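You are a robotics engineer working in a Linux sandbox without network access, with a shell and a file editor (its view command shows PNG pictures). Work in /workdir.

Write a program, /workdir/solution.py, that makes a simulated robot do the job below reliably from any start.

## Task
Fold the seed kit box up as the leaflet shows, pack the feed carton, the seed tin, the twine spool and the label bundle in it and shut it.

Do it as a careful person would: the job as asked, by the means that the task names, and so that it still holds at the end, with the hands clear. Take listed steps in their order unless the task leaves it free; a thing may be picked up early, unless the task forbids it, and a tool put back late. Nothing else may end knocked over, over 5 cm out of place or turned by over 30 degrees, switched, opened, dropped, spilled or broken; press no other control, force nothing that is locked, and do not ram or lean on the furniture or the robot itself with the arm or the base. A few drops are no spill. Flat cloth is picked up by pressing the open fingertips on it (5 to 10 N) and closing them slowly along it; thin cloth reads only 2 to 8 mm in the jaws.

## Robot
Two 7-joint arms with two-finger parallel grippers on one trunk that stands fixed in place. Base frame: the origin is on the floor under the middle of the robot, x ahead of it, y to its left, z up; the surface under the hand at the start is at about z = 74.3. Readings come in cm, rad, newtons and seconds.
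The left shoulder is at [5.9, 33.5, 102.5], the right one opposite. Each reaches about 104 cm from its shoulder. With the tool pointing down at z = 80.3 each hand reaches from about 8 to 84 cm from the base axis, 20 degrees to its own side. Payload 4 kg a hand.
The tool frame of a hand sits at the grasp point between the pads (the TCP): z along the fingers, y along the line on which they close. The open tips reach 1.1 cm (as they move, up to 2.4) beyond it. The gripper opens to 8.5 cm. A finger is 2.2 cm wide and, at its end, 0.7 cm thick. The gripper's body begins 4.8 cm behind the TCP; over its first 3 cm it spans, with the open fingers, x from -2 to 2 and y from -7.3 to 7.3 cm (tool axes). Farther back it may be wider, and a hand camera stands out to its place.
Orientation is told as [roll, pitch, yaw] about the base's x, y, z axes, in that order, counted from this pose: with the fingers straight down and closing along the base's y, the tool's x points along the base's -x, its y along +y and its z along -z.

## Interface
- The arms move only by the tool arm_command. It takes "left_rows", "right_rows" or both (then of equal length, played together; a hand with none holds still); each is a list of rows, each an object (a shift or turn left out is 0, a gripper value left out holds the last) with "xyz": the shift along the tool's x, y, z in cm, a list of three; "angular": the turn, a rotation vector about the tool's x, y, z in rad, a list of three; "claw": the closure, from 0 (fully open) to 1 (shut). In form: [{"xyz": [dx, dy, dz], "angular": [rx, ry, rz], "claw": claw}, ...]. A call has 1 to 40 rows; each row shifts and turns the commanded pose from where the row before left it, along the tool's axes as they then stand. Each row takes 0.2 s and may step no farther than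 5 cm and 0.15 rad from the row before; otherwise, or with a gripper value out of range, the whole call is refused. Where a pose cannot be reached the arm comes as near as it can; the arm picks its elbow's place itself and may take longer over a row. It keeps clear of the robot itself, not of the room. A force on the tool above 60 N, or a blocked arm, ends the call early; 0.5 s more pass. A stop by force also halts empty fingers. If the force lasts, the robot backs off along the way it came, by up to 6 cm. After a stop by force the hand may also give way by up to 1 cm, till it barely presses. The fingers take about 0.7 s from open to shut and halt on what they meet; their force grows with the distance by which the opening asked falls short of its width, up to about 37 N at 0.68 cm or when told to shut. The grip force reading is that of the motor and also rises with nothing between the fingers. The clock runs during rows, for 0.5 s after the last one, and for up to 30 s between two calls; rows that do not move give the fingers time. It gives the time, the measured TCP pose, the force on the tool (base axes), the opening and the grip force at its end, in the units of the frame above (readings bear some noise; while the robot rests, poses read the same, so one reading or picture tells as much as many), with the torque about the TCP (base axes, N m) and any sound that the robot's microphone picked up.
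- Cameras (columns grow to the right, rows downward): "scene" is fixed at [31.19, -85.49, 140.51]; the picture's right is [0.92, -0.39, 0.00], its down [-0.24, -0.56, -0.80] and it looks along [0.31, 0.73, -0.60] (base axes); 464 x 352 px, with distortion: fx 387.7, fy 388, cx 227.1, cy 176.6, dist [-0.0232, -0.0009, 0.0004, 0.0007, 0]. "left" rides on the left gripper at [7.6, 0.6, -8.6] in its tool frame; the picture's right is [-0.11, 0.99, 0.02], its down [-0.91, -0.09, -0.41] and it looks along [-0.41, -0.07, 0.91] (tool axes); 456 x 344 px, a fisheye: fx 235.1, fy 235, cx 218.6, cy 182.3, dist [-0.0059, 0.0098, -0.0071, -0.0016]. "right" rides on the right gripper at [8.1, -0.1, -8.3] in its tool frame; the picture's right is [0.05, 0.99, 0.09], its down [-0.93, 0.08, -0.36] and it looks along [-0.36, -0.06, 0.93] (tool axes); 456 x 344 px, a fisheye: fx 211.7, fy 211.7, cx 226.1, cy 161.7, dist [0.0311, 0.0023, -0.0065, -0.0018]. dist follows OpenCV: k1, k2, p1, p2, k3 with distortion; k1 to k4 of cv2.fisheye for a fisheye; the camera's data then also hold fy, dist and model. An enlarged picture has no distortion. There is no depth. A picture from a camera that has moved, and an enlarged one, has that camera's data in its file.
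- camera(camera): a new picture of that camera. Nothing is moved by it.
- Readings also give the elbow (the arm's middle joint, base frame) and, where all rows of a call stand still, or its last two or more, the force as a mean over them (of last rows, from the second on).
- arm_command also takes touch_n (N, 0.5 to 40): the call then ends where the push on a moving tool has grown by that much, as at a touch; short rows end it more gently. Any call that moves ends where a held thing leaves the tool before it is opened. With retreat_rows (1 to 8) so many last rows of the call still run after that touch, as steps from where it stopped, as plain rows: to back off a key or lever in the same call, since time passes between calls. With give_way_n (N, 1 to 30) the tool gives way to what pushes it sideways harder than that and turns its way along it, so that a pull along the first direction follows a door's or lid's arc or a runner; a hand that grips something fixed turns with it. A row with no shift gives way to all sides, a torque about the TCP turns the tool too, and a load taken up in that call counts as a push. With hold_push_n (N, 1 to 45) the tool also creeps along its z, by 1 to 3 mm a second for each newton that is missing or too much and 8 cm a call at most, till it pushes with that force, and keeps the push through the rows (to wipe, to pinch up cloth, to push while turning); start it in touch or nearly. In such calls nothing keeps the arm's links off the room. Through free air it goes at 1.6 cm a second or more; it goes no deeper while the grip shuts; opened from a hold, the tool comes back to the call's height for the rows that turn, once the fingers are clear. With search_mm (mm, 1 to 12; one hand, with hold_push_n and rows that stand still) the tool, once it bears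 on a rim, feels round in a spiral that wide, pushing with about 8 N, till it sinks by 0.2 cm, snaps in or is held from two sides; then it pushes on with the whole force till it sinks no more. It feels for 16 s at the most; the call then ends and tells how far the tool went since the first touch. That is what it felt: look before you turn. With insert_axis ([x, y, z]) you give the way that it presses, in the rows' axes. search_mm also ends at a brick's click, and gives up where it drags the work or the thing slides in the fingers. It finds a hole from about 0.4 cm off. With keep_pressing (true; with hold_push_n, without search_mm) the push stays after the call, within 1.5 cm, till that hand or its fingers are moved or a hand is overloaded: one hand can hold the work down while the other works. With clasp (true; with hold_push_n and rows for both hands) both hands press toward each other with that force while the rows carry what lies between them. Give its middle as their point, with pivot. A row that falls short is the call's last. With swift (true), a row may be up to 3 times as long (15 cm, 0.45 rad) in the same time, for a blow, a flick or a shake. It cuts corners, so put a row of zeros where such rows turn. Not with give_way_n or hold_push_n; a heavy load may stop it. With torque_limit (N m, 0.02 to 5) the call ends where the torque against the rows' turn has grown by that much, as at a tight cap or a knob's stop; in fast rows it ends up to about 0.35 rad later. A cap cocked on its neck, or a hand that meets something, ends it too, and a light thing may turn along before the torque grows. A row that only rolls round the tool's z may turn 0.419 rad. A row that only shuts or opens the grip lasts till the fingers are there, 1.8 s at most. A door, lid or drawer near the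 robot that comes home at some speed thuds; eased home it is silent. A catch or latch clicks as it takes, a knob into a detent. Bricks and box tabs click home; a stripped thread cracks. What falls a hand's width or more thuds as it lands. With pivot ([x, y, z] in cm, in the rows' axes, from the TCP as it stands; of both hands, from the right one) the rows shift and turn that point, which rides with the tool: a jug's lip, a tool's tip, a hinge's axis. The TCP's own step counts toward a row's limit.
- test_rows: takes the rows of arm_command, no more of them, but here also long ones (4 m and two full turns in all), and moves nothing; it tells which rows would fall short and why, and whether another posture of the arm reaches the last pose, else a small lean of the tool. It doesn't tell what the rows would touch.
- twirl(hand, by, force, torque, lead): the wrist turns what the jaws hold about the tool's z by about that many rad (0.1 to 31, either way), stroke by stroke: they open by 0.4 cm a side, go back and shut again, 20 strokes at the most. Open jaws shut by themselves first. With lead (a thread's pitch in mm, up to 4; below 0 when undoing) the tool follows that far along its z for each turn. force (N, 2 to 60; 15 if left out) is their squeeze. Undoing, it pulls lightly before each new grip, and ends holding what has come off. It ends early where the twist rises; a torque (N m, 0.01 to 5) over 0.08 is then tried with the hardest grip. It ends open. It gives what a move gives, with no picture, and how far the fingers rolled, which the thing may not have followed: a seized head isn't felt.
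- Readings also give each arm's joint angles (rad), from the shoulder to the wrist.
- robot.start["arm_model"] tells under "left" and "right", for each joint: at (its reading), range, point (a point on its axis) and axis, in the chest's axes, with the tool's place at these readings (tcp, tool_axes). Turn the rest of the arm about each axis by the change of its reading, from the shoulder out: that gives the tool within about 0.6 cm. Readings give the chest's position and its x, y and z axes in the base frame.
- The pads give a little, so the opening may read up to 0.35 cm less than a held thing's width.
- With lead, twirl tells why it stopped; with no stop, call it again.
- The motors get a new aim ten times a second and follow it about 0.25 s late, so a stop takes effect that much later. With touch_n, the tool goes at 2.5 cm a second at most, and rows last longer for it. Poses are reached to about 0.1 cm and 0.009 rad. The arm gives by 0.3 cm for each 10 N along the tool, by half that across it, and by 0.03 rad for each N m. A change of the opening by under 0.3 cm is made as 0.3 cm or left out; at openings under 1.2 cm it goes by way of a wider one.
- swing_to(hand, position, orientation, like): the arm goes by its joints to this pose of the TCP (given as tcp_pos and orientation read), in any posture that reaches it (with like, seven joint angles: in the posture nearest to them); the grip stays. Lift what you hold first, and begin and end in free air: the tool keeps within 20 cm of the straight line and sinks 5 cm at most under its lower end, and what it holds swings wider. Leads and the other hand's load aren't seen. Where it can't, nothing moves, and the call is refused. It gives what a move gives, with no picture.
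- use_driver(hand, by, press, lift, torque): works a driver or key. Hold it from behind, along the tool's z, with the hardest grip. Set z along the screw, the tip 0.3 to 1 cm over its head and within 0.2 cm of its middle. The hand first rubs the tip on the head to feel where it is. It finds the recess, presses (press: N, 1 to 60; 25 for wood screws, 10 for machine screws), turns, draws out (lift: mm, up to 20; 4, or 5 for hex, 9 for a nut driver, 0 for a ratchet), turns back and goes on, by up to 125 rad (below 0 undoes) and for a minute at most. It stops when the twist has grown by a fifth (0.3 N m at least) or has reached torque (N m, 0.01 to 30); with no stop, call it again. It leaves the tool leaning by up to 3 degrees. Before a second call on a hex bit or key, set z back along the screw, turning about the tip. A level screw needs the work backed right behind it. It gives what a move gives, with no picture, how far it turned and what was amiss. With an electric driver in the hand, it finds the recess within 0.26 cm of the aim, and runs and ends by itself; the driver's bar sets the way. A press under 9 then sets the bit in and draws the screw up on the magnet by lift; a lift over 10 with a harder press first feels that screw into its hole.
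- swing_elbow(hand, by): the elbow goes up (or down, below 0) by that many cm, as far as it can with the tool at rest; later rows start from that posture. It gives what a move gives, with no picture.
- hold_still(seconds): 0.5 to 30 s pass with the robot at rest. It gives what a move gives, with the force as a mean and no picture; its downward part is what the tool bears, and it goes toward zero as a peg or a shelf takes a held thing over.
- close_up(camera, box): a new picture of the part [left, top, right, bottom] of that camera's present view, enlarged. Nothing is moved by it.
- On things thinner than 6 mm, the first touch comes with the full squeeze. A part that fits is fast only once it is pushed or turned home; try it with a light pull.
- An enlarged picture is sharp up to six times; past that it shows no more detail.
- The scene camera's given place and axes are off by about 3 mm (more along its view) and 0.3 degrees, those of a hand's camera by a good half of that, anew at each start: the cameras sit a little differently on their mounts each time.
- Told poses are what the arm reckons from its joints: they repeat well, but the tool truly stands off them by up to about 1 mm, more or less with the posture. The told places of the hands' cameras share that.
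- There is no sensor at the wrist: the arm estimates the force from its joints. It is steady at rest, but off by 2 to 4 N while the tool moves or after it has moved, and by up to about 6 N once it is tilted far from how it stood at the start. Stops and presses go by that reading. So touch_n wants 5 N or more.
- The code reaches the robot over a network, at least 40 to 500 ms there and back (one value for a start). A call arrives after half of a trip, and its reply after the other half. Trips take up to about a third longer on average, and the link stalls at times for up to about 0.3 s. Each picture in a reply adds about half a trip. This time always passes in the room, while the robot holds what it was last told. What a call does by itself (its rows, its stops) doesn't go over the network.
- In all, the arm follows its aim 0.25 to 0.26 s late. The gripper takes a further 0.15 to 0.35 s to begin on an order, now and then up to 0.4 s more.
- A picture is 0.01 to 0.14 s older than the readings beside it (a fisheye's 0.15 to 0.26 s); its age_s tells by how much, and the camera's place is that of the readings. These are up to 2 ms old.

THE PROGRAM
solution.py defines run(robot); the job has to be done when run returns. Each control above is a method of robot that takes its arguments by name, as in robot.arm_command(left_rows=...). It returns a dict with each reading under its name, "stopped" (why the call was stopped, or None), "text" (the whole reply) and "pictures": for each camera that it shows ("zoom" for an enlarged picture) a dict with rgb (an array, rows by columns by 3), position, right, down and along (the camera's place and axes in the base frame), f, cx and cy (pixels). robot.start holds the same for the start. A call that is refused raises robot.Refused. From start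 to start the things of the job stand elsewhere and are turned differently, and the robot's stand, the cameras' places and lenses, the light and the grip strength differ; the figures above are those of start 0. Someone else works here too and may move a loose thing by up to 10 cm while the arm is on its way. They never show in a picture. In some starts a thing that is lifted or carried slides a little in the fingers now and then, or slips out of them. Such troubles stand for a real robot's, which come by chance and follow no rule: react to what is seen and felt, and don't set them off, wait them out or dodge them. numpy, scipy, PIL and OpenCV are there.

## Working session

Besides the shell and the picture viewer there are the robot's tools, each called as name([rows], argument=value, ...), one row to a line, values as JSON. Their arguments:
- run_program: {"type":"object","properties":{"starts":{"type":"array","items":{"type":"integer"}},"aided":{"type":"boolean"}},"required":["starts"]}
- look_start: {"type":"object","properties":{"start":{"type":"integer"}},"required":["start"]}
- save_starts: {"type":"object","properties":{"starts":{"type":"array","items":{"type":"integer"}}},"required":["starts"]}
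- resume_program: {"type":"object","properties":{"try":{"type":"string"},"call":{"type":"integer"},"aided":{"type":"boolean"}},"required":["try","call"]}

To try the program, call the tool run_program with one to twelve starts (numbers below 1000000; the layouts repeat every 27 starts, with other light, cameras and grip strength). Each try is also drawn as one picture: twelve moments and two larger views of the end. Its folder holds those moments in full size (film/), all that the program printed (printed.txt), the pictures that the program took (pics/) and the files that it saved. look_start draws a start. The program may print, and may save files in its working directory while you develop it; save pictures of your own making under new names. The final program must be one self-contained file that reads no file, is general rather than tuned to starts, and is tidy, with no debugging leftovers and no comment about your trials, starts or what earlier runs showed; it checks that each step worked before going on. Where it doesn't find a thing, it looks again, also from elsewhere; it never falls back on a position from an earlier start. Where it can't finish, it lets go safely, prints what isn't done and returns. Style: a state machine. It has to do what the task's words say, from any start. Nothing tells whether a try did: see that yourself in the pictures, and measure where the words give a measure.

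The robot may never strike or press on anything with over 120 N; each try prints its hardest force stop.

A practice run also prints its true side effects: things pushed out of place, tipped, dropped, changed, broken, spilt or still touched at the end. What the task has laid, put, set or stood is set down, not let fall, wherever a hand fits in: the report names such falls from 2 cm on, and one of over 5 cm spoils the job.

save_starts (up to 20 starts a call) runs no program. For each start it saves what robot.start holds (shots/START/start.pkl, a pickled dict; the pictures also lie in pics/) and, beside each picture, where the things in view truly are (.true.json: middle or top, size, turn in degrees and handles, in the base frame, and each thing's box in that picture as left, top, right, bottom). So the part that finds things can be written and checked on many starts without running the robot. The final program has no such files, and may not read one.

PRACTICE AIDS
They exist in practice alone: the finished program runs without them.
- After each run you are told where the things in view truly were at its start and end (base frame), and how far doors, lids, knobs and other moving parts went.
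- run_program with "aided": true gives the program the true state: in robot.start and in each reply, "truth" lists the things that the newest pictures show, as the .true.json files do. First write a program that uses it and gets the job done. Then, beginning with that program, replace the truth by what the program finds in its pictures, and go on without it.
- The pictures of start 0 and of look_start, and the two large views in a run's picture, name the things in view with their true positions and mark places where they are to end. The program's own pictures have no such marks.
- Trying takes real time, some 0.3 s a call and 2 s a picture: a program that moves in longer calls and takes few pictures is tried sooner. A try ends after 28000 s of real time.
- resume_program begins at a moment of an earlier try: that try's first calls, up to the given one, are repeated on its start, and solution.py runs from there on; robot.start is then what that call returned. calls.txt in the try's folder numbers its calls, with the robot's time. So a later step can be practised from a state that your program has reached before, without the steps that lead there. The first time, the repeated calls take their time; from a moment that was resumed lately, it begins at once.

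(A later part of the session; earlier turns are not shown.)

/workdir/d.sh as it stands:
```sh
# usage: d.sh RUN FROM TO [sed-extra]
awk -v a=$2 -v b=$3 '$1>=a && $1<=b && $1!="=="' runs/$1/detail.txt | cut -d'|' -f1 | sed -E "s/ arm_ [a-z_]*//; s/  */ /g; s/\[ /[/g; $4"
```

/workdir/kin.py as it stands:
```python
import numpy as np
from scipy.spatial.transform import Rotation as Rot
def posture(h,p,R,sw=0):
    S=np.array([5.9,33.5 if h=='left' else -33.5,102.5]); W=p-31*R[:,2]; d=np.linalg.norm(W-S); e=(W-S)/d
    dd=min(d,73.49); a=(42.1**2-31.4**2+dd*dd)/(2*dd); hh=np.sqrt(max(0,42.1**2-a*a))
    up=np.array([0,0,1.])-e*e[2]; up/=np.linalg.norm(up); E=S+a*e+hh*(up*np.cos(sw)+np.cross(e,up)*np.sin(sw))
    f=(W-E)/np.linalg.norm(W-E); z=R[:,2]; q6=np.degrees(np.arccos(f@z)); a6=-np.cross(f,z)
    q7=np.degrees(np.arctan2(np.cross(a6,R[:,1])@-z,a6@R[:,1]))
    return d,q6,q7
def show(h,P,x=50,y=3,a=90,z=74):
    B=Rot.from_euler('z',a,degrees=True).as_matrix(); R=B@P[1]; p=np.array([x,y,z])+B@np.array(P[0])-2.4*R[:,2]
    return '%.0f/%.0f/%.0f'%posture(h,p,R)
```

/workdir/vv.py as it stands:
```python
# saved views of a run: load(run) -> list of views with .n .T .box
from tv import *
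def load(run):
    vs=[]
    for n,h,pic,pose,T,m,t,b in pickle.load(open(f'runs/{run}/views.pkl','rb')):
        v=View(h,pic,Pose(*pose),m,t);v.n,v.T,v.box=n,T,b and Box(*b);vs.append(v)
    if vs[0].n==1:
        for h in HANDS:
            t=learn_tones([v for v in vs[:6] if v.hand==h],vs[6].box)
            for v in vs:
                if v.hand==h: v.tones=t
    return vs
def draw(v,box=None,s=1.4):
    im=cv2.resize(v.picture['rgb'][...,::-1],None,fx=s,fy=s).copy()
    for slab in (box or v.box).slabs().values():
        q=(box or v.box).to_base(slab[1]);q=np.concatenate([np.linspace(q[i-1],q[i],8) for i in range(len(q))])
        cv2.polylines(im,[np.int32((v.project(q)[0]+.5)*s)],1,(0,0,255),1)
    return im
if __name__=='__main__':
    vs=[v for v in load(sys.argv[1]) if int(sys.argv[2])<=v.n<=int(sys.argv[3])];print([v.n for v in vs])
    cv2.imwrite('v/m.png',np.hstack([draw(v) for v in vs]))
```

```bash
cd /workdir && cat src/b_vision.py src/c_items.py; cat hook.py build.py
```

```text
# ---------------------------------------------------------------------------- seeing

class Grid:
    """A level raster in the base frame; rows run along x and columns along y."""

    def __init__(self, middle, reach, cell):
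        self.z, self.cell = middle[2], cell
        self.low = np.asarray(middle[:2]) - reach
        ticks = [self.low[i] + np.arange(0, 2 * reach[i] + cell / 2, cell) for i in (0, 1)]
        x, y = np.meshgrid(*ticks, indexing="ij")
        self.points = np.dstack([x, y, np.full_like(x, self.z)])

    def fill(self, shapes):
        """The cells inside the convex hull of any of these sets of points."""
        mask = np.zeros(self.points.shape[:2], np.uint8)
        for points in shapes:
            cells = (points[..., :2].reshape(-1, 2) - self.low) / self.cell
            hull = cv2.convexHull(np.round(cells[:, ::-1] * 16).astype(np.int32))
            cv2.fillConvexPoly(mask, hull, 1, shift=4)
        return mask > 0

    def distance(self, mask):
        """How far each cell is from the mask."""
        free = (~mask).astype(np.uint8)
        return cv2.distanceTransform(free, cv2.DIST_L2, 5) * self.cell

    def read(self, image, points):
        cells = np.moveaxis((points[..., :2] - self.low) / self.cell, -1, 0)
        return ndimage.map_coordinates(image, cells, order=0, mode="nearest")


def table_grid(z, cell):
    return Grid((58, 0, z), (42, 72), cell)


class View:
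    """A picture from a hand's fisheye camera, with the hand's own fingers left out."""

    def __init__(self, hand, picture, pose, mount, tones):
        self.hand, self.picture, self.pose, self.tones = hand, picture, pose, tones
        self.remount(mount)
        red, green, blue = np.moveaxis(np.log(picture["rgb"].astype(np.float32) + 6), -1, 0)
        fading = np.interp(picture["rgb"][..., 1], (160, 255), (1, 0.6)).astype(np.float32)   # of highlights
        self.colours = np.dstack([(red - blue) / fading, green - (red + blue) / 2, green])
        hidden = np.zeros(red.shape, np.uint8)
        pad = pose.gap / 2
        parts = [(1.3, (pad - 0.2, pad + 1.5), (-4.9, 0.2)), (2.1, (pad - 0.2, pad + 4), (-6.4, -3.9)),
                 (2.3, (0, 7.6), (-9.4, -6.4))]
        for side in (-1, 1):
            for half, ys, zs in parts:
                corners = np.array([(x, side * y, z) for x in (-half, half) for y in ys for z in zs])
                pixels = self.project(pose.tip + corners @ pose.axes.T)[0]
                cv2.fillConvexPoly(hidden, cv2.convexHull(pixels.astype(np.int32)), 1)
        self.colours[hidden > 0] = np.nan

    def remount(self, mount):
        """Corrects the camera's told place by a shift and a turn in the tool's axes."""
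        turn = Rotation.from_rotvec(self.pose.axes @ mount[3:], degrees=True)
        self.eye = self.picture["position"] + self.pose.axes @ mount[:3]
        self.frame = turn.apply([self.picture[key] for key in ("right", "down", "along")])

    def project(self, points):
        """Pixels of points in the base frame, and their angles off the optical axis in rad."""
        cam = self.picture
        x, y, z = ((points - self.eye) @ axis for axis in self.frame)
        radius = np.hypot(x, y) + 1e-9
        angle = np.arctan2(radius, z)
        scale = angle * np.polyval([*cam["dist"][::-1], 1], angle ** 2) / radius
        return np.stack([cam["f"] * x * scale + cam["cx"], cam["fy"] * y * scale + cam["cy"]], -1) - 0.5, angle

    def raw(self, points):
        """Warmth, greenness and brightness at an array of points; nan where they are unseen."""
        pixels, angle = self.project(points)
        pixels[angle > 0.98] = -9
        return cv2.remap(self.colours, pixels.astype(np.float32), None, cv2.INTER_LINEAR,
                         borderValue=(np.nan,) * 3)

    def sample(self, points):
        """As raw, but warmth runs from 0 on the table to 1 on the card, and neither is green."""
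        table, card = self.tones
        warm, green, light = np.moveaxis(self.raw(points) - table, -1, 0)
        warm = warm / (card[0] - table[0])
        return warm, green - np.clip(warm, 0, 1) * (card[1] - table[1]), light

    def cast(self, points, z):
        """Where the lines of sight through these points meet the level z."""
        drop = np.maximum(self.eye[2] - points[..., 2:], 1)
        return self.eye + (points - self.eye) * (self.eye[2] - z) / drop

    def silhouette(self, box, grid):
        return grid.fill(self.cast(box.to_base(slab), grid.z) for slab in box.slabs().values())


def learn_tones(views, box=None):
    """The colours of table and card as one camera sees them; with no box, the two commonest ones."""
    grid = Grid((56, 0, box.origin[2] if box else TABLE_HEIGHT), (20, 40), 0.5)
    colours = np.array([view.raw(grid.points) for view in views])
    cold, warm = np.nanpercentile(colours[..., 0], [8, 92])
    third = (warm - cold) / 3
    table, card = colours[..., 0] < cold + third, colours[..., 0] > warm - third
    if box:
        card = np.array([view.silhouette(box, grid) for view in views])
    tones = np.median(colours[table], axis=0), np.nanmedian(colours[card], axis=0)
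    for view in views:
        view.tones = tones
    return tones


def card_evidence(view, grid):
    """1 where the view shows card, -1 where it shows something else and 0 where it shows nothing."""
    return np.nan_to_num(np.clip(5 * (view.sample(grid.points)[0] - 0.77), -1, 1))


def likeliest(views, boxes):
    """The one of these boxes whose outline holds the most card and the least else."""
    grid = Grid(boxes[0].origin, (45, 45), 0.2)
    cards = [card_evidence(view, grid) for view in views]
    return max(boxes, key=lambda box: sum(card[view.silhouette(box, grid)].sum()
                                          for view, card in zip(views, cards)))


def search_box(views, guess, headings, reach):
    """The rough place within reach of the guess where the box's outline suits the pictures best."""
    inner = Grid(guess.origin, (39, 39), 0.5)
    outer = Grid(guess.origin, (39 + reach, 39 + reach), 0.5)
    cards = [card_evidence(view, outer) for view in views]
    best, found = -np.inf, guess
    for heading in headings:
        box = guess.moved(*guess.origin[:2], heading)
        score = 0
        for view, card in zip(views, cards):
            mask = view.silhouette(box, inner)
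            pattern = 2.0 * mask - (inner.distance(mask) < 3)
            score = score + cv2.matchTemplate(np.float32(card), np.float32(pattern), cv2.TM_CCORR)
        if score.max() > best:
            shift = np.array(np.unravel_index(score.argmax(), score.shape)) * outer.cell - reach
            best, found = score.max(), box.moved(*(box.origin[:2] + shift), heading)
    return found


def outline_points(view, box, skip):
    """Points of the box that lie on its outline in this view, and the outward normals there."""
    grid = Grid(box.origin, (50, 50), 0.25)
    clear = grid.distance(view.silhouette(box, grid))
    points, normals = [np.zeros((0, 3))], [np.zeros((0, 3))]
    for name, slab in box.slabs().items():
        if name in skip:
            continue
        seen = view.cast(box.to_base(slab), grid.z)
        for i in range(slab.shape[1]):
            along = seen[1, i] - seen[1, i - 1]
            count = int(np.linalg.norm(along) / 0.7)
            if count == 0:
                continue
            share = (np.arange(count)[:, None] + 0.5) / count
            for normal in np.outer((-1, 1), np.cross(along, Z)) / np.linalg.norm(along):
                face = slab[np.argmax(seen[:, i] @ normal)]
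                edge = face[i - 1] + share * (face[i] - face[i - 1])
                free = grid.read(clear, view.cast(box.to_base(edge), grid.z) + 1.2 * normal) > 0.9
                points.append(edge[free])
                normals.append(np.tile(normal, (free.sum(), 1)))
    return np.concatenate(points), np.concatenate(normals)


def match_outline(view, box, skip, span):
    """Outline points, their normals, where the picture shows them, and how many were in view."""
    points, normals = outline_points(view, box, skip)
    offsets = np.arange(-span - 0.3, span + 0.31, 0.05)
    lines = view.cast(box.to_base(points), box.origin[2])[:, None] + offsets[:, None] * normals[:, None]
    warm = view.sample(lines)[0]
    visible = np.isfinite(warm).all(axis=1)
    warm = np.clip(np.nan_to_num(warm), 0, 1.1)
    fall = -ndimage.gaussian_filter1d(warm, 3, axis=1, order=1)
    rows, at = np.arange(len(points)), fall[:, 6:-6].argmax(axis=1) + 6
    inside, outside = warm[rows, at - 6], warm[rows, at + 6]
    good = visible & (inside > 0.65) & (inside - outside > 0.25)
    return points[good], normals[good], lines[rows, at][good], visible.sum()


def fit_box(views, box, skip=(), free_height=False):
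    """Fits the outline to the pictures; gives the box and the share of the outline that agrees."""
    def placed(x):
        return Box((x[0], x[1], x[3] if free_height else box.origin[2]), x[2], box.folds)

    def misses(x):
        trial = placed(x)
        return np.concatenate([
            ((view.cast(trial.to_base(points), box.origin[2]) - seen) * normals).sum(axis=1)
            for view, (points, normals, seen, _) in zip(views, matches)])

    for span in (1.5, 1.0, 0.6, 0.6):
        matches = [match_outline(view, box, skip, span) for view in views]
        if sum(len(match[0]) for match in matches) < 20:
            return box, 0.0
        fit = least_squares(misses, [*box.origin[:2], box.heading, box.origin[2]],
                            loss="cauchy", f_scale=span / 4)
        box = placed(fit.x)
    return box, (np.abs(fit.fun) < 0.35).sum() / sum(match[3] for match in matches)


def find_table_edge(views, box):
    """The table's near edge as the line x = edge[0] * y + edge[1]."""
    grid = Grid((38, 0, box.origin[2]), (20, 50), 0.2)
    steps = 0
    for view in views:
        warm = np.clip(view.sample(grid.points)[0], -0.1, 0.6)
        warm[grid.distance(view.silhouette(box, grid)) < 1] = np.nan
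        for width in (1.5, 6):
            steps = steps - width * np.nan_to_num(ndimage.gaussian_filter1d(warm, width, 0, 1, truncate=2))
    ys, xs = grid.points[0, :, 1], np.arange(22, 54, 0.1)
    slopes = np.arange(-0.2, 0.2, 0.004)
    scores = [grid.read(steps, np.dstack(np.broadcast_arrays(xs[:, None] + slope * ys, ys))).sum(axis=1)
              for slope in slopes]
    i, j = np.unravel_index(np.argmax(scores), np.shape(scores))
    return np.array([slopes[i], xs[j]])


def calibrate(views, box):
    """How each camera sits off its told place, such that all views agree on the flat blank."""
    def misses(x):
        trial = box.moved(*x[:3])
        gaps = [x[3:] / 0.2 * 0.25]
        for view, (points, normals, seen, _), (eye, frame) in zip(views, matches, told):
            view.remount(x[3:].reshape(2, 6)[HANDS.index(view.hand)])
            seen = view.cast(view.eye + (seen - eye) @ frame.T @ view.frame, box.origin[2])
            gaps.append(((view.cast(trial.to_base(points), box.origin[2]) - seen) * normals).sum(axis=1))
        return np.concatenate(gaps)

    matches = [match_outline(view, fit_box([view], box)[0], (), 0.6) for view in views]
    told = [(view.eye, view.frame) for view in views]
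    x = least_squares(misses, [*box.origin[:2], box.heading, *np.zeros(12)], loss="cauchy", f_scale=0.2).x
    misses(x)
    return dict(zip(HANDS, x[3:].reshape(2, 6)))


# ---------------------------------------------------------------------------- the things to pack

# A thing's usual size, the room it needs round its middle, its place in the box and the jaws' line there.
Kind = namedtuple("Kind", "length width height radius place jaws")
KINDS = {
    "feed carton": Kind(7.5, 4.7, 2.0, 4.7, (2.0, -0.25), V),
    "seed tin": Kind(5.4, 5.4, 1.9, 2.9, (0.0, 5.7), U),
    "twine spool": Kind(4.65, 4.65, 2.05, 2.5, (0.0, -5.8), U),
    "label bundle": Kind(10.1, 1.85, 1.7, 5.5, (-5.3, 0.0), U),
}
# Against card only the green part of these things stands out: its share of their length and width.
GREEN_PARTS = {"twine spool": (0.22, 0.22), "label bundle": (0.38, 1)}
Sighting = namedtuple("Sighting", "misfit middle across width")


def tones_on(view, grid):
    return [cv2.GaussianBlur(tone, (0, 0), max(0.1 / grid.cell, 0.6)) for tone in view.sample(grid.points)]


def like_table(warm, green, light):
    return (np.abs(warm) < 0.33) & (np.abs(green) < 0.1) & (np.abs(light + 0.1) < 0.45)


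def sightings(name, view, box, grid):
    """Each patch of a thing's colour on a grid at the level of its top, and how ill it suits."""
    kind = KINDS[name]
    warm, green, light = tones_on(view, grid)
    on_card = grid.distance(view.silhouette(box, grid)) < 0.5
    leafy = (green > 0.09) & ((warm < 0.7) | (name == "twine spool"))
    mask = {"feed carton": (warm > 0.6) & (green > np.where(on_card, 0.06, 0.03)),
            "seed tin": green < -0.14,
            "twine spool": np.where(on_card, leafy, (warm > 0.65) & (green < 0.2) & (light > -0.45)),
            "label bundle": leafy | (warm > 0.45) & ~on_card}[name]
    disc = cv2.getStructuringElement(cv2.MORPH_ELLIPSE, (int(0.5 / grid.cell) | 1,) * 2)
    mask = cv2.morphologyEx(np.uint8(ndimage.binary_closing(mask, iterations=2)), cv2.MORPH_OPEN, disc)
    labels = ndimage.label(ndimage.binary_fill_holes(mask))[0]
    ground = np.where(on_card, np.abs(green) < 0.1, like_table(warm, green, light))
    for label, count in enumerate(np.bincount(labels.ravel())):
        if label == 0 or not 0.3 < count * grid.cell ** 2 < 70:
            continue
        patch = labels == label
        points = grid.points[patch]
        spreads, ways = np.linalg.eigh(np.cov(points[:, :2].T))
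        size = np.sqrt(spreads[::-1] * (16 if kind.length == kind.width else 12))
        in_card = on_card[patch].mean() > 0.8
        length, width = size / (GREEN_PARTS.get(name, 1) if in_card else 1)
        misfit = np.hypot(np.log(length / kind.length), (width - kind.width) / 5)
        if misfit < 0.5:
            away = grid.distance(patch)
            misfit += (0.5 if in_card else 1) * (1 - ground[(away > 0.6) & (away < 1.8)].mean())
            misfit += name == "label bundle" and leafy[patch].mean() < 0.1
            yield Sighting(misfit, points.mean(axis=0), bearing(ways[:, 0]), width)


def find_item(name, views, box, grid):
    """The best sighting of a thing in these views, or None."""
    found = [seen for view in views for seen in sightings(name, view, box, grid) if seen.misfit < 0.45]
    return min(found, key=lambda seen: seen.misfit, default=None)


def bare_table(views, grid):
    """The cells that some view shows to be bare table."""
    bare = np.any([like_table(*tones_on(view, grid)) for view in views], axis=0)
    return ndimage.binary_closing(ndimage.binary_opening(bare, iterations=2), iterations=3)


# ======== practice hook
import pickle, base64, traceback, inspect as _insp
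np.set_printoptions(precision=2,suppress=True,linewidth=200)
AB={'left side':'Ls','right side':'Rs','left front ear':'Lfe','right front ear':'Rfe','left back ear':'Lbe','right back ear':'Rbe','front wall':'F','wall top':'T','inner wall':'I','back wall':'B','lid':'Lid','lid flap':'Flap','left lid wing':'Lw','right lid wing':'Rw'}
STATES=[f.__name__ for f in ACTIONS.values()];_run=run;_fit=fit_box;Q=[0]
def fit_box(*a,**k):
    r=_fit(*a,**k);Q[0]=r[1];return r
class Spy:
    def __init__(s,robot):
        s.r=robot;s.Refused=robot.Refused;s.start=robot.start;s.n=N0;s.T={};s.ang={};s.detail=open('detail.txt','w');s.note(robot.start);s.job=None
    def note(s,r):
        for t in r.get('truth',[]):
            s.T[t['name']]=t
            if 'now' in t: s.ang[AB[t['name'][13:]]]=t['now']
    def angles(s): return ' '.join(f'{k}{s.ang[k]:.0f}' for k in AB.values() if abs(s.ang.get(k,0))>.6)
    def err(s):
        t=s.T.get('seed kit box');b=s.job.box
        if not t or b is None: return ''
        return f"err {b.from_base(np.array(t['centre']))[:2]} {wrap(4*(t['yaw']-b.heading))/4:.1f} t{t['tilt']}"
    def __getattr__(s,k):
        def call(**kw):
            s.n+=1;r=getattr(s.r,k)(**kw);s.note(r)
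            extra=[l[:230] for l in r['text'].split('\n') if not l.startswith(('time_s','left_','right_','chest','left joints','right joints','stops so far')) and k=='arm_command' and 'as much as was asked' not in l]
            fr=[f for f in _insp.stack(0) if f.function in STATES]
            where=f'{fr[0].function}:{fr[0].lineno}' if fr else ''
            if extra and extra!=['heard: click, click']: print('  TEXT',s.n,where,*extra)
            b=s.job.box
            if b is not None and 'left_tcp_pos' in r:
                o=[]
                for h in HANDS:
                    R=Rotation.from_euler('xyz',r[h+'_orientation']).as_matrix()@DOWN
                    o.append(f"{h[0]} {b.from_base(r[h+'_tcp_pos']+TIP*R[:,2]).round(1)} F{(r[h+'_contact_force']@b.axes).round().astype(int)} w{r[h+'_grip_width']} g{r[h+'_grasp_force']:.0f}")
                print(s.n,k[:4],where,*o,s.err(),s.angles(),'STOP' if r.get('stopped') else '','|',*[np.degrees(r[h+'_joint angles']).round().astype(int) for h in HANDS],file=s.detail,flush=True)
            return r
        return call
def install(robot):
    spy=Spy(robot);saved=[];states={}
    init=Job.__init__
    def __init__(j,r):
        init(j,r);spy.job=j
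        if STATE:
            d=pickle.loads(base64.b64decode(STATE));j.mounts,j.tones,j.edge,j.arms.clicks=d['mounts'],d['tones'],d['edge'],d['clicks']
            j.box=Box(*d['box']);j.handled=d['handled'];j.packed=d['packed'];j.items={k:v and Sighting(*v) for k,v in d['items'].items()};j.table=table_grid(j.box.origin[2],.4)
            j.bare=np.unpackbits(d['bare'])[:j.table.points[...,0].size].reshape(j.table.points.shape[:2])>0
    Job.__init__=__init__
    view=Job.view
    def v(j,hand,*a):
        w=view(j,hand,*a);b=j.box
        saved.append((spy.n,hand,w.picture,tuple(w.pose),dict(spy.T),j.mounts[hand],j.tones[hand],b and (b.origin.copy(),b.heading,dict(b.folds))));return w
    Job.view=v
    def wrapstate(name,f):
        def g(j,*a):
            if j.bare is not None:
                states[spy.n]=dict(name=name,handled=set(j.handled),packed=set(j.packed),mounts=j.mounts,tones=j.tones,edge=j.edge,clicks=j.arms.clicks,box=(j.box.origin.copy(),j.box.heading,dict(j.box.folds)),items={k:v and tuple(v) for k,v in j.items.items()},bare=np.packbits(j.bare))
            n=spy.n
            if name==UNTIL: raise KeyboardInterrupt
            try: return f(j,*a)
            except Setback: print(f"{n}-{spy.n} {name}",spy.err(),f"q{Q[0]:.2f}",spy.angles()); raise
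            finally: print(f"== {n}-{spy.n} {name}",spy.err(),f"q{Q[0]:.2f}",spy.angles(),file=spy.detail)
        return g
    for k,f in list(ACTIONS.items()): ACTIONS[k]=wrapstate(f.__name__,f)
    if FIRST!='survey': ACTIONS[State.SURVEY]=lambda j: list(ACTIONS)[STATES.index(FIRST)]
    def finish():
        pickle.dump(saved,open('views.pkl','wb'));pickle.dump(states,open('states.pkl','wb'))
        j=spy.job
        if j.box: print('box',j.box.origin,j.box.heading,'edge',j.edge,*[f"{n[:6]} {j.box.from_base(np.array(spy.T[n]['centre'])).round(1)}" for n in KINDS if n in spy.T])
    return spy,finish
def run(robot):
    spy,finish=install(robot)
    try: _run(spy)
    except KeyboardInterrupt: pass
    except Exception: print(traceback.format_exc()[-900:])
    finish()
# usage: build.py [final] | [until=STATE] [RUN CALL]
import sys,glob,pickle,base64
src=''.join(open(f).read() for f in sorted(glob.glob('src/*.py')))
a=[x for x in sys.argv[1:] if '=' not in x];kw=dict(x.split('=') for x in sys.argv[1:] if '=' in x)
if a!=['final']:
    st,first,n0='','survey',0
    if a:
        d=pickle.load(open(f'runs/{a[0]}/states.pkl','rb'))[int(a[1])];st=base64.b64encode(pickle.dumps(d)).decode();first=d['name'];n0=int(a[1])
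    src+=f"\nSTATE={st!r};FIRST={kw.get('first',first)!r};N0={n0};UNTIL={kw.get('until')!r}\n"+open('hook.py').read()
open('solution.py','w').write(src);compile(src,'s','exec')
```

```bash
cd /workdir && cat runs/052_start46/printed.txt | cut -c1-330; head -20 runs/052_start46/calls.txt | cut -c1-200; python3 -c "
import pickle,numpy as np
np.set_printoptions(precision=0,suppress=True,linewidth=200)
for s in range(20):
    d=pickle.load(open(f'shots/{s}/start.pkl','rb'))
    print(s,*[f\"{np.array(d[h+'_tcp_pos'])} {np.degrees(d[h+'_orientation'])} {np.degrees(d[h+'_joint angles'])}\" for h in ('left','right')])
"
```

```text
  TEXT 3 survey:956 left hand out of reach, approached as far as the arm can: row 8 (row 8: joint 6, 7 at its end (1 is at the shoulder); short by 1.2 cm and 0.122 rad)
0-3 survey  q0.00 
Trying to find the blank and the things: an arm fell short.
  TEXT 8  left hand out of reach, approached as far as the arm can: row 1 (row 1: joint 6, 7 at its end (1 is at the shoulder); short by 0.7 cm and 0.0 rad)
  TEXT 9  left hand out of reach, approached as far as the arm can: row 1 (row 1: joint 6, 7 at its end (1 is at the shoulder); short by 0.8 cm and 0.0 rad)
  TEXT 12 survey:956 left hand out of reach, approached as far as the arm can: row 1 (row 1: joint 6, 7 at its end (1 is at the shoulder); short by 0.9 cm and 0.105 rad)
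9-12 survey  q0.00 
Trying to find the blank and the things: an arm fell short.
  TEXT 17  left hand out of reach, approached as far as the arm can: row 1 (row 1: joint 6, 7 at its end (1 is at the shoulder); short by 0.8 cm and 0.0 rad)
  TEXT 18  left hand out of reach, approached as far as the arm can: row 1 (row 1: joint 6, 7 at its end (1 is at the shoulder); short by 0.9 cm and 0.0 rad)
  TEXT 21 survey:956 left hand out of reach, approached as far as the arm can: row 1 (row 1: joint 6, 7 at its end (1 is at the shoulder); short by 0.8 cm and 0.105 rad)
18-21 survey  q0.00 
Trying to find the blank and the things: an arm fell short.
  TEXT 23  right hand out of reach, approached as far as the arm can: row 6 (row 6: joint 6 at its end (1 is at the shoulder); short by 1.2 cm and 0.0 rad)
  TEXT 24  right hand out of reach, approached as far as the arm can: row 1 (row 1: joint 6 at its end (1 is at the shoulder); short by 1.0 cm and 0.0 rad)
  TEXT 26  left hand out of reach, approached as far as the arm can: row 1 (row 1: joint 6, 7 at its end (1 is at the shoulder); short by 0.8 cm and 0.0 rad)
  TEXT 27  left hand out of reach, approached as far as the arm can: row 1 (row 1: joint 6, 7 at its end (1 is at the shoulder); short by 0.9 cm and 0.0 rad)
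  TEXT 30 survey:956 left hand out of reach, approached as far as the arm can: row 1 (row 1: joint 6, 7 at its end (1 is at the shoulder); short by 0.8 cm and 0.105 rad)
27-30 survey  q0.00 
Trying to find the blank and the things: an arm fell short.
  TEXT 32  right hand out of reach, approached as far as the arm can: row 4 (row 4: joint 6 at its end (1 is at the shoulder); short by 1.5 cm and 0.0 rad)
  TEXT 33  right hand out of reach, approached as far as the arm can: row 1 (row 1: joint 6 at its end (1 is at the shoulder); short by 1.2 cm and 0.0 rad)
  TEXT 35  left hand out of reach, approached as far as the arm can: row 1 (row 1: joint 6, 7 at its end (1 is at the shoulder); short by 0.8 cm and 0.0 rad)
  TEXT 36  left hand out of reach, approached as far as the arm can: row 1 (row 1: joint 6, 7 at its end (1 is at the shoulder); short by 0.9 cm and 0.0 rad)
Not done: find the blank and the things; put the things out of the blank's way; draw the blank to the table's edge; fold the far side up; fold the near side up; turn the front ears in; turn the back ears in; roll the front wall over the ears; press the tabs into their slots; fold the back wall up; fold the lid's wings; fold the 
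Not packed: feed carton, seed tin, twine spool, label bundle
1 0.2 s camera
2 1.0 s camera
3 3.9 s arm_command
4 5.7 s arm_command
5 8.4 s arm_command
6 10.2 s arm_command
7 12.0 s arm_command
8 13.2 s arm_command
9 14.4 s arm_command
10 15.0 s camera
11 15.7 s camera
12 17.1 s arm_command
13 18.8 s arm_command
14 21.6 s arm_command
15 23.3 s arm_command
16 25.1 s arm_command
17 26.3 s arm_command
18 27.5 s arm_command
19 28.0 s camera
20 28.8 s camera
0 [ 51.  18. 102.] [0. 0. 0.] [ -7.  30. -43.  78.  20.  79. 144.] [ 55. -31.  99.] [-0.  0.  0.] [-32.  42. -66.  81.  38.  81. 146.]
1 [ 50.  22. 102.] [-0. -0.  0.] [-16.  28. -47.  84.  20.  77. 148.] [ 52. -16. 103.] [ 0. -0.  0.] [ -3.  30. -39.  76.  19.  80. 144.]
2 [ 45.  11. 103.] [0. 0. 0.] [  7.  23. -33.  84.  13.  77. 139.] [ 46. -30. 105.] [ 0. -0. -0.] [-45.  36. -85.  90.  36.  87. 138.]
3 [ 52.  17. 101.] [0. 0. 0.] [ -1.  30. -34.  78.  17.  77. 147.] [ 49. -25. 101.] [ 0. -0.  0.] [-30.  34. -68.  89.  32.  79. 139.]
4 [ 53.  12. 100.] [0. 0. 0.] [  3.  35. -37.  74.  21.  78. 140.] [ 49. -24. 106.] [ 0.  0. -0.] [-26.  30. -64.  81.  27.  85. 143.]
5 [ 44.  15. 108.] [0. 0. 0.] [  4.  17. -30.  82.   8.  83. 146.] [ 48. -26. 100.] [ 0.  0. -0.] [-34.  35. -72.  91.  34.  79. 138.]
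6 [52. 14. 99.] [ 0. -0.  0.] [  1.  34. -38.  78.  21.  75. 141.] [ 53. -33.  98.] [0. 0. 0.] [-37.  42. -68.  85.  39.  79. 147.]
7 [ 51.  19. 103.] [0. 0. 0.] [ -9.  28. -42.  79.  19.  79. 147.] [ 55. -31.  99.] [0. 0. 0.] [-32.  40. -63.  81.  36.  81. 149.]
8 [ 51.  19. 102.] [0. 0. 0.] [-13.  31. -50.  80.  23.  79. 143.] [ 47. -27. 108.] [ 0. -0. -0.] [-34.  30. -72.  82.  28.  88. 144.]
9 [ 51.  18. 101.] [0. 0. 0.] [ -6.  30. -41.  80.  20.  77. 145.] [ 49. -24. 106.] [0. 0. 0.] [-28.  30. -65.  82.  27.  85. 143.]
10 [ 44.  14. 106.] [ 0.  0. -0.] [  1.  20. -37.  84.  12.  80. 142.] [ 51. -28. 100.] [ 0.  0. -0.] [-30.  34. -61.  87.  30.  77. 146.]
11 [ 50.  23. 104.] [ 0. -0.  0.] [-13.  25. -40.  83.  16.  78. 152.] [ 51. -19.  99.] [0. 0. 0.] [-12.  32. -48.  85.  24.  74. 142.]
12 [49. 23. 99.] [0. 0. 0.] [-19.  29. -48.  90.  23.  71. 147.] [ 52. -17. 100.] [-0.  0.  0.] [ -8.  33. -46.  81.  24.  76. 141.]
13 [ 45.   8. 109.] [0. 0. 0.] [ 24.  22. -13.  73.   5.  86. 144.] [ 41. -21. 108.] [0. 0. 0.] [-30.  16. -63.  90.  14.  83. 146.]
14 [ 51.  20. 103.] [0. 0. 0.] [-10.  28. -42.  81.  19.  78. 147.] [ 49. -24. 104.] [0. 0. 0.] [-23.  28. -55.  84.  23.  80. 147.]
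15 [49. 23. 98.] [0. 0. 0.] [-24.  33. -59.  91.  30.  72. 140.] [ 52. -17. 102.] [0. 0. 0.] [ -3.  30. -39.  77.  19.  79. 145.]
16 [56. 28. 97.] [ 0.  0. -0.] [-23.  39. -50.  80.  30.  75. 151.] [ 44. -12. 104.] [ 0.  0. -0.] [  2.  22. -39.  85.  14.  77. 139.]
17 [ 49.  23. 107.] [ 0. -0.  0.] [-19.  25. -49.  80.  19.  84. 150.] [ 50. -22. 105.] [0. 0. 0.] [-22.  30. -60.  80.  26.  84. 143.]
18 [ 43.  16. 107.] [ 0.  0. -0.] [ -2.  17. -35.  86.  10.  81. 146.] [ 44. -14. 105.] [ 0.  0. -0.] [ -1.  21. -39.  86.  13.  78. 141.]
19 [48. 25. 99.] [ 0. -0.  0.] [-27.  29. -57.  92.  26.  73. 145.] [ 52. -17.  99.] [ 0.  0. -0.] [ -8.  34. -46.  81.  24.  75. 140.]
```

View /workdir/runs/052_start46/film.png

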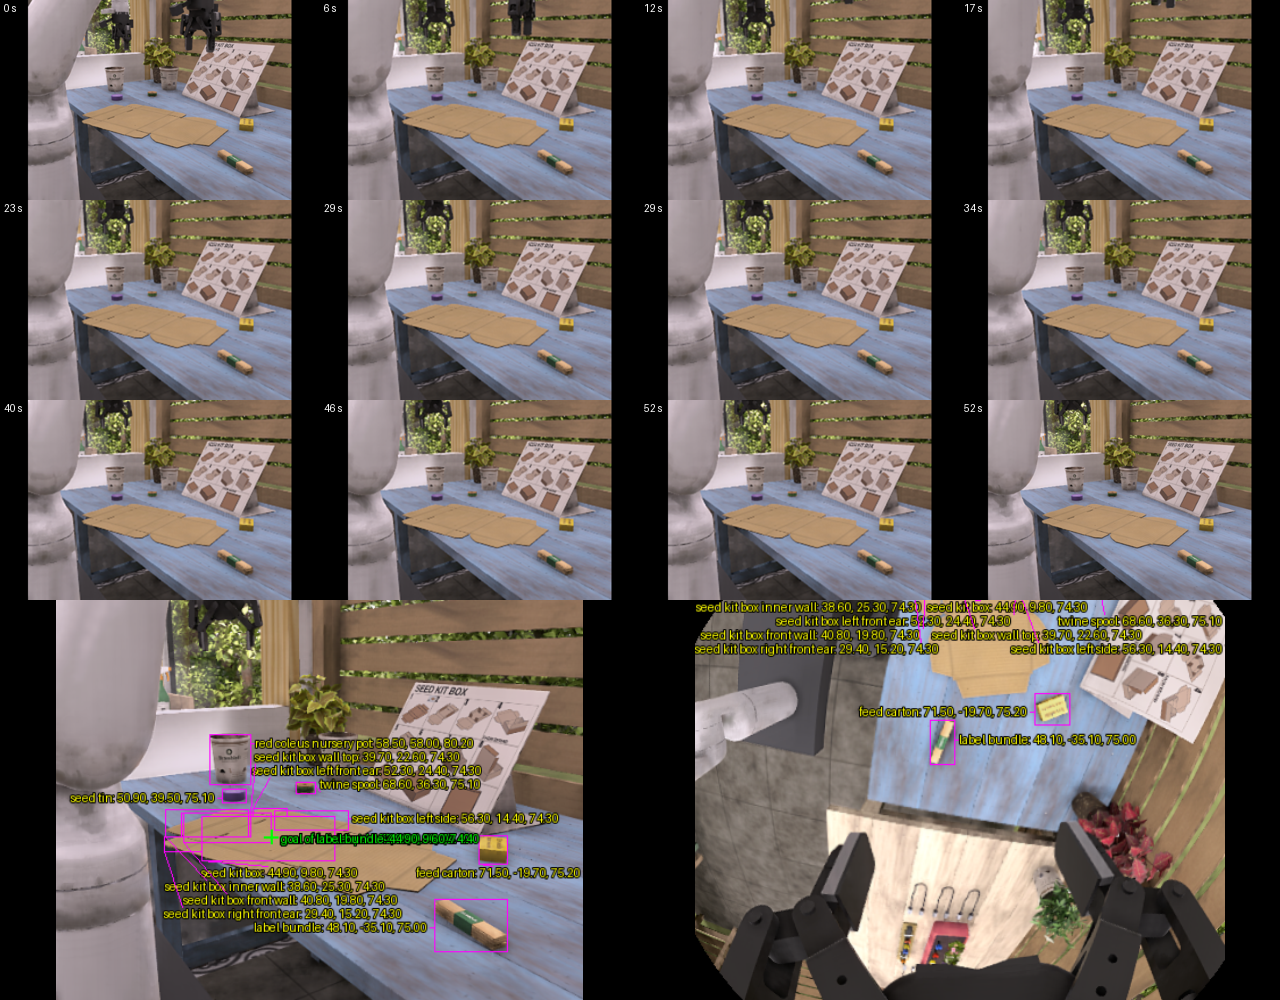

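save_starts(starts=[46,35,32,54,55,56,57,58,59,60,61,62,63,64,65,66,67,68,69,73])

```text
shots/46: start.pkl, pics/000_scene.true.json, pics/000_right.true.json, pics/000_left.true.json
shots/35: start.pkl, pics/000_scene.true.json, pics/000_right.true.json, pics/000_left.true.json
shots/32: start.pkl, pics/000_scene.true.json, pics/000_right.true.json, pics/000_left.true.json
shots/54: start.pkl, pics/000_scene.true.json, pics/000_right.true.json, pics/000_left.true.json
shots/55: start.pkl, pics/000_scene.true.json, pics/000_right.true.json, pics/000_left.true.json
shots/56: start.pkl, pics/000_scene.true.json, pics/000_right.true.json, pics/000_left.true.json
shots/57: start.pkl, pics/000_scene.true.json, pics/000_right.true.json, pics/000_left.true.json
shots/58: start.pkl, pics/000_scene.true.json, pics/000_right.true.json, pics/000_left.true.json
shots/59: start.pkl, pics/000_scene.true.json, pics/000_right.true.json, pics/000_left.true.json
shots/60: start.pkl, pics/000_scene.true.json, pics/000_right.true.json, pics/000_left.true.json
shots/61: start.pkl, pics/000_scene.true.json, pics/000_right.true.json, pics/000_left.true.json
shots/62: start.pkl, pics/000_scene.true.json, pics/000_right.true.json, pics/000_left.true.json
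shots/63: start.pkl, pics/000_scene.true.json, pics/000_right.true.json, pics/000_left.true.json
shots/64: start.pkl, pics/000_scene.true.json, pics/000_right.true.json, pics/000_left.true.json
shots/65: start.pkl, pics/000_scene.true.json, pics/000_right.true.json, pics/000_left.true.json
shots/66: start.pkl, pics/000_scene.true.json, pics/000_right.true.json, pics/000_left.true.json
shots/67: start.pkl, pics/000_scene.true.json, pics/000_right.true.json, pics/000_left.true.json
shots/68: start.pkl, pics/000_scene.true.json, pics/000_right.true.json, pics/000_left.true.json
shots/69: start.pkl, pics/000_scene.true.json, pics/000_right.true.json, pics/000_left.true.json
shots/73: start.pkl, pics/000_scene.true.json, pics/000_right.true.json, pics/000_left.true.json
```

```bash
cd /workdir && python3 -c "
import pickle,numpy as np
np.set_printoptions(precision=0,suppress=True,linewidth=200)
for s in [19,46,73,8,35,62,5,32,59,54,55,56,57,58,66,69]:
    d=pickle.load(open(f'shots/{s}/start.pkl','rb'))
    print(s,*[f\"{np.array(d[h+'_tcp_pos'])} {np.degrees(d[h+'_joint angles'])}\" for h in ('left','right')])
"; head -8 runs/052_start42/detail.txt | cut -c1-250; head -5 runs/052_start42/calls.txt; cat fk.py; cat dry.py
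```

```text
19 [48. 25. 99.] [-27.  29. -57.  92.  26.  73. 145.] [ 52. -17.  99.] [ -8.  34. -46.  81.  24.  75. 140.]
46 [52. 35. 99.] [  32.   30.   55.   89.  -25.   74. -154.] [ 52. -17. 102.] [ -3.  30. -38.  78.  19.  78. 145.]
73 [ 49.  23. 105.] [-28.  37. -76.  81.  36.  89. 135.] [ 53. -12. 100.] [  4.  34. -34.  74.  19.  78. 142.]
8 [ 51.  19. 102.] [-13.  31. -50.  80.  23.  79. 143.] [ 47. -27. 108.] [-34.  30. -72.  82.  28.  88. 144.]
35 [52. 16. 98.] [ -4.  34. -41.  81.  23.  73. 141.] [ 42. -19. 107.] [-10.  15. -41.  89.  10.  79. 148.]
62 [51. 20. 98.] [-12.  32. -46.  87.  24.  72. 143.] [ 48. -26. 101.] [-36.  39. -79.  90.  38.  83. 134.]
5 [ 44.  15. 108.] [  4.  17. -30.  82.   8.  83. 146.] [ 48. -26. 100.] [-34.  35. -72.  91.  34.  79. 138.]
32 [ 50.  21. 105.] [-14.  26. -45.  80.  18.  81. 149.] [ 42. -20. 109.] [-28.  20. -66.  87.  18.  85. 141.]
59 [ 50.  22. 106.] [-15.  26. -46.  78.  18.  84. 150.] [ 49. -23. 100.] [-27.  37. -69.  88.  35.  79. 136.]
54 [ 43.  16. 107.] [ -1.  17. -35.  85.  10.  81. 146.] [ 52. -35. 102.] [  37.   32.   66.   85.  -29.   82. -150.]
55 [ 48.  26. 108.] [-11.  18. -29.  81.   8.  83. 162.] [ 52. -15. 102.] [ -1.  31. -39.  76.  19.  80. 144.]
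56 [ 45.   9. 105.] [ 18.  22. -20.  79.   8.  80. 142.] [ 52. -31.  98.] [-31.  34. -56.  87.  29.  74. 152.]
57 [ 52.  16. 101.] [ -1.  31. -36.  77.  18.  78. 145.] [ 47. -27. 105.] [-35.  31. -71.  86.  29.  84. 143.]
58 [ 43.  17. 106.] [ -6.  16. -39.  88.  10.  80. 146.] [ 55. -30.  98.] [-29.  42. -62.  80.  37.  80. 146.]
66 [ 48.  25. 103.] [-24.  25. -51.  87.  19.  77. 151.] [ 42. -20. 108.] [-24.  18. -60.  89.  15.  82. 144.]
69 [ 51.  20. 103.] [-11.  29. -45.  81.  20.  79. 146.] [ 49. -23. 100.] [-27.  37. -69.  88.  35.  79. 135.]
10 arm_ survey:966 l [4.5 3.5 2.1] F[ 0 -1  0] w0.0 g28 r [-29.   19.8  24.9] F[ 1  0 -1] w8.53 g0 err [-0.01 -0.05] 0.4 t0   | [ 23  53 -10  75  10  53 -35] [-14  15 -23  98   6  69 -11]
11 arm_ survey:967 l [4.4 3.5 0.1] F[0 0 2] w0.0 g24 r [-29.   19.8  24.9] F[ 1 -1 -1] w8.53 g0 err [-0.01 -0.05] 0.4 t0  STOP | [ 23  55 -10  75  10  51 -35] [-14  15 -23  97   6  69 -11]
12 arm_ survey:970 l [ 9.1  1.  22.1] F[2 1 1] w8.53 g0 r [-18.7   4.2  22.1] F[-1  0  1] w8.53 g0 err [-0.01 -0.05] 0.4 t0   | [ 18  41 -11  60   7  80 -28] [  5  38 -21  67  13  77 -25]
== 0-14 survey err [-0.06 -0.05] 0.4 t0 q0.99 
15 arm_ make_room:1000 l [ 9.   0.  21.9] F[1 0 0] w8.53 g0 r [-22.   -0.   23.9] F[-1  1  0] w8.53 g0 err [-0.06 -0.05] 0.4 t0   | [ 10  45 -30  57  21  83  48] [ -4  47 -40  54  28  88  69]
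18 arm_ make_room:1000 l [ 8.9  0.  22. ] F[1 0 0] w8.53 g0 r [-21.9  -0.   24. ] F[ 1 -1 -1] w8.53 g0 err [-0.06 -0.05] 0.4 t0   | [ 19  42  -9  57   6  81 -34] [  3  43 -21  54  14  85 -14]
19 swin make_room:1000 l [ 8.9  0.  21.9] F[1 0 0] w8.53 g0 r [-22.  -0.  24.] F[ 1 -1 -1] w8.53 g0 err [-0.06 -0.05] 0.4 t0   | [ 19  42  -9  57   6  81 -33] [  3  43 -21  54  14  85 -14]
20 swin make_room:1000 l [ 8.9  0.  21.9] F[2 0 0] w8.53 g0 r [-21.9  -0.   24. ] F[ 2 -1  0] w8.53 g0 err [-0.06 -0.05] 0.4 t0   | [ 19  42  -9  57   6  81 -33] [  7  42 -10  54   7  84  -9]
1 0.1 s camera
2 0.2 s camera
3 3.5 s arm_command
4 7.0 s arm_command
5 7.1 s camera
import pickle,numpy as np
from scipy.spatial.transform import Rotation as R
def fk(s,h,q):
    st=pickle.load(open(f'shots/{s}/start.pkl','rb'));m=st['arm_model'][h];c=np.array(st['chest position'])
    J=[dict(point=p,axis=a,at=t) for p,a,t in zip(m['point'],m['axis'],m['at'])]
    M,t=np.eye(3),np.zeros(3);P=[]
    for j,a in zip(J,np.radians(q)):
        p,ax=np.array(j['point']),np.array(j['axis']);P.append(M@p+t+c)
        r=R.from_rotvec(ax*(a-j['at'])).as_matrix();t=t+M@(p-r@p);M=M@r
    P.append(M@np.array(m['tcp'])+t+c);return np.array(P)
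if __name__=='__main__':
    np.set_printoptions(precision=1,suppress=True)
    print(np.hstack([fk(2,'right',[95,48,39,128,1,-17,21]),fk(2,'left',[3,54,-21,81,-11,43,82]),fk(0,'right',[56,43,-14,127,121,38,-86])]))
# offline kinematic dry run over layouts
from tv import *
import kin,inspect
for f in sorted(glob.glob('src/[e-z]_*.py')): exec(compile(open(f).read(),f,'exec'))
STATES=[f.__name__ for f in ACTIONS.values()]
L=pickle.load(open('v/layouts.pkl','rb'));L[6]=(L[6][0],L[6][1],np.array([.08,31.1]))
def seg(a,b,c,d):
    t=np.linspace(0,1,12)[:,None];return np.linalg.norm((a+t*(b-a))[:,None]-(c+t*(d-c))[None],axis=2).min()
class Fake:
    Refused=KeyError
    def __init__(s,st):
        s.start=st;s.P={h:[np.array(st[h+'_tcp_pos'],float),upright(0)] for h in HANDS};s.bad={};s.q={};s.start={**st,**s.rep()}
    def rep(s):
        r={'text':'','stopped':None}
        for h,(p,R) in s.P.items(): r.update({h+'_tcp_pos':p.copy(),h+'_orientation':Rotation.from_matrix(R@DOWN).as_euler('xyz'),h+'_grip_width':2,h+'_joint angles':[1]*7,h+'_grasp_force':25,h+'_contact_force':[0,0,0]})
        return r
    def arm_command(s,**k):
        fr=sys._getframe()
        while fr.f_code.co_name not in STATES: fr=fr.f_back
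        w=f'{fr.f_code.co_name}:{fr.f_lineno}'
        def flag(key,val): s.bad[w,key]=max(s.bad.get((w,key),-999),round(val))
        for i in range(40):
            for h in HANDS:
                rows=k.get(h+'_rows',[])
                if i>=len(rows): continue
                r=rows[i];assert np.linalg.norm(r['xyz'])<=5 and np.linalg.norm(r.get('angular',0))<=.15 and 0<=r.get('claw',0)<=1
                P=s.P[h];P[0]=P[0]+P[1]@r['xyz'];P[1]=P[1]@Rotation.from_rotvec(r.get('angular',[0,0,0])).as_matrix()
                d,q6,q7=kin.posture(h,*P)
                if d>72.8: flag(h[0]+'far',d)
                if d<25.5: flag(h[0]+'near',-d)
                if q6>114: flag(h[0]+'q6',q6)
                if abs(q7)>160: flag(h[0]+'q7',abs(q7))
            (p,R),(q,S)=s.P.values();g=seg(p-8*R[:,2],p-31*R[:,2],q-8*S[:,2],q-31*S[:,2])
            if g<15: flag('hands',-g)
        return s.rep()
    def hold_still(s,**k): return s.rep()
    swing_elbow=hold_still
if __name__=='__main__':
  for s in map(int,sys.argv[1:] or range(20)):
    f=Fake(pickle.load(open(f'shots/{s}/start.pkl','rb')));j=Job(f);T=truth(s)
    j.box=Box(L[s][0],L[s][1],{});j.edge=L[s][2];j.table=table_grid(j.box.origin[2],.4);x,y=j.table.points[...,0]-np.polyval(j.edge,j.table.points[...,1]),j.table.points[...,1]
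    j.bare=(x>0)&(x<42)&(abs(y)<55);j.items={n:Sighting(0,np.array([*T[n]['centre'][:2],j.table.z+KINDS[n].height]),T[n]['yaw']+90,T[n]['size'][1]+.2) for n in KINDS}
    j.view=lambda *a:None;j.check_grip=lambda *a,**k:None;j.arms.clicks=2
    fit_box=lambda v,b,*a,**k:(b,1);likeliest=lambda v,b:b[0];find_item=lambda n,*a:j.items[n]
    for n in STATES[1:-1]+['pack']*3+['shut']:
        old={n:v.middle for n,v in j.items.items()};globals()[n](j)
        if n=='make_room': mv=[f"{n[:5]}{old[n][:2].round()}>{v.middle[:2].round()}" for n,v in j.items.items() if v.middle is not old[n]]
    print(s,*mv,'|',*[f'{a}/{b}{abs(c)}' for (a,b),c in f.bad.items() if not(b[1:]=='q7' and a[:6] in('fold_f','roll_f'))])
```

```bash
cd /workdir; cat runs/052_start35/printed.txt | cut -c1-260; ./d.sh 052_start35 318 335 's/Ls.*//'; python3 vv.py 052_start35 320 345
```

```text
  TEXT 90 fold_near_side:1084 stopped in row 6 (right hand): the held thing left the tool; the commanded pose is now the measured one
154-168 roll_front_wall err [-0.37 -0.21] -0.6 t0 q0.91 Ls84 Rs79 Lfe91 Rfe89 Lbe89 Rbe90 Rw1
Trying to roll the front wall over the ears: the fingers do not hold the card.
  TEXT 326 pack:1244 stopped in row 17 (left hand): the held thing left the tool; the commanded pose is now the measured one
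319-326 pack err [-0.27 -0.13] -0.3 t0 q1.00 Ls89 Rs89 Lfe90 Rfe90 Lbe89 Rbe90 F90 T90 I90 B38 Flap56 Lw89 Rw89
Trying to pack the things: the thing has slipped out of the fingers.
338-359 pack err [-0.23 -0.11] -0.3 t0 q0.99 Ls89 Rs89 Lfe90 Rfe90 Lbe89 Rbe90 F90 T90 I90 B38 Lid-1 Flap56 Lw89 Rw89
Trying to pack the things: the twine spool is nowhere to be seen.
371-389 pack err [-0.21 -0.1 ] -0.2 t0 q1.00 Ls89 Rs89 Lfe90 Rfe90 Lbe89 Rbe90 F90 T90 I90 B38 Lid-1 Flap56 Lw89 Rw89
Trying to pack the things: the twine spool is nowhere to be seen.
401-419 pack err [-0.24 -0.1 ] -0.2 t0 q0.99 Ls89 Rs89 Lfe90 Rfe90 Lbe89 Rbe90 F90 T90 I90 B38 Lid-1 Flap56 Lw89 Rw89
Trying to pack the things: the twine spool is nowhere to be seen.
Not done: pack the things; shut the lid
Not packed: twine spool, label bundle
box [49.2   2.84 73.88] 90.15188369823387 edge [ 0.03 29.9 ] feed c [ 1.8 -0.2  1.2] seed t [-0.   5.6  1.1] twine  [ 1.  -6.4  2.5] label  [-50.6   7.    0.7]
318 swin pack:1248 l [9. 0.1 22. ] F[-1 0 1] w8.53 g0 r [-21.9 -0. 24. ] F[-1 2 -1] w8.5 g0 err [-0.24 -0.12] -0.3 t0 
319 swin pack:1248 l [9. 0.1 22. ] F[-1 0 1] w8.53 g0 r [-21.9 -0. 24. ] F[-1 2 -1] w8.5 g0 err [-0.24 -0.12] -0.3 t0 
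320:1244 l [20. -8.8 12.1] F[0 0 1] w8.53 g0 r [-34.8 5.4 23.9] F[-1 1 -1] w8.5 g0 err [-0.27 -0.13] -0.3 t0 
322:1244 l [19.8 -14.8 5.3] F[0 -1 1] w6.73 g0 r [-34.8 5.4 23.9] F[-1 0 -1] w8.5 g0 err [-0.27 -0.13] -0.3 t0 
324:1244 l [19.9 -14.8 0.3] F[1 -1 1] w6.73 g0 r [-34.8 5.4 23.9] F[-1 0 -1] w8.5 g0 err [-0.27 -0.13] -0.3 t0 
325:1244 l [19.9 -14.8 0.3] F[1 -1 1] w4.64 g22 r [-34.8 5.4 23.9] F[-1 0 -1] w8.5 g0 err [-0.27 -0.13] -0.3 t0 
326:1244 l [1.2 -6.2 7.2] F[0 0 0] w3.96 g0 r [-34.8 5.4 23.9] F[-1 0 -1] w8.5 g0 err [-0.27 -0.13] -0.3 t0 
327 l [1.3 -6.3 7.2] F[1 1 0] w3.96 g0 r [-34.8 5.4 23.9] F[-1 0 -1] w8.5 g0 err [-0.27 -0.13] -0.3 t0 
328 l [1.3 -6.3 7.2] F[1 1 0] w3.96 g0 r [-34.9 5.4 31.9] F[-1 1 -2] w8.5 g0 err [-0.27 -0.13] -0.3 t0 
329 l [1.3 -6.3 7.2] F[1 1 0] w3.96 g0 r [-34.9 5.4 31.9] F[-1 1 -2] w8.5 g0 err [-0.27 -0.13] -0.3 t0 
330 l [1.3 -6.3 7.2] F[1 1 0] w6.44 g0 r [-34.9 5.4 31.9] F[-1 1 -2] w8.5 g0 err [-0.27 -0.13] -0.3 t0 
331 l [1.2 -6.2 15.2] F[0 0 -1] w6.44 g0 r [-34.9 5.4 31.9] F[-1 1 -2] w8.5 g0 err [-0.27 -0.13] -0.3 t0 
332 l [1.2 -6.2 23.1] F[0 0 0] w6.44 g0 r [-34.9 5.4 31.9] F[-1 1 -2] w8.5 g0 err [-0.27 -0.13] -0.3 t0 
333 l [8.9 0. 22. ] F[-1 0 0] w8.53 g0 r [-22. -0. 24.] F[-2 0 0] w8.5 g0 err [-0.27 -0.13] -0.3 t0 
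[321, 323, 334, 335, 340, 343, 344]
```

View /workdir/v/m.png

```text
read_image /workdir/v/m.png failed: ret.returncode=1, ret.stderr=b'convert: the picture is 4466x482 pixels; each side may be at most 4096\n'
```

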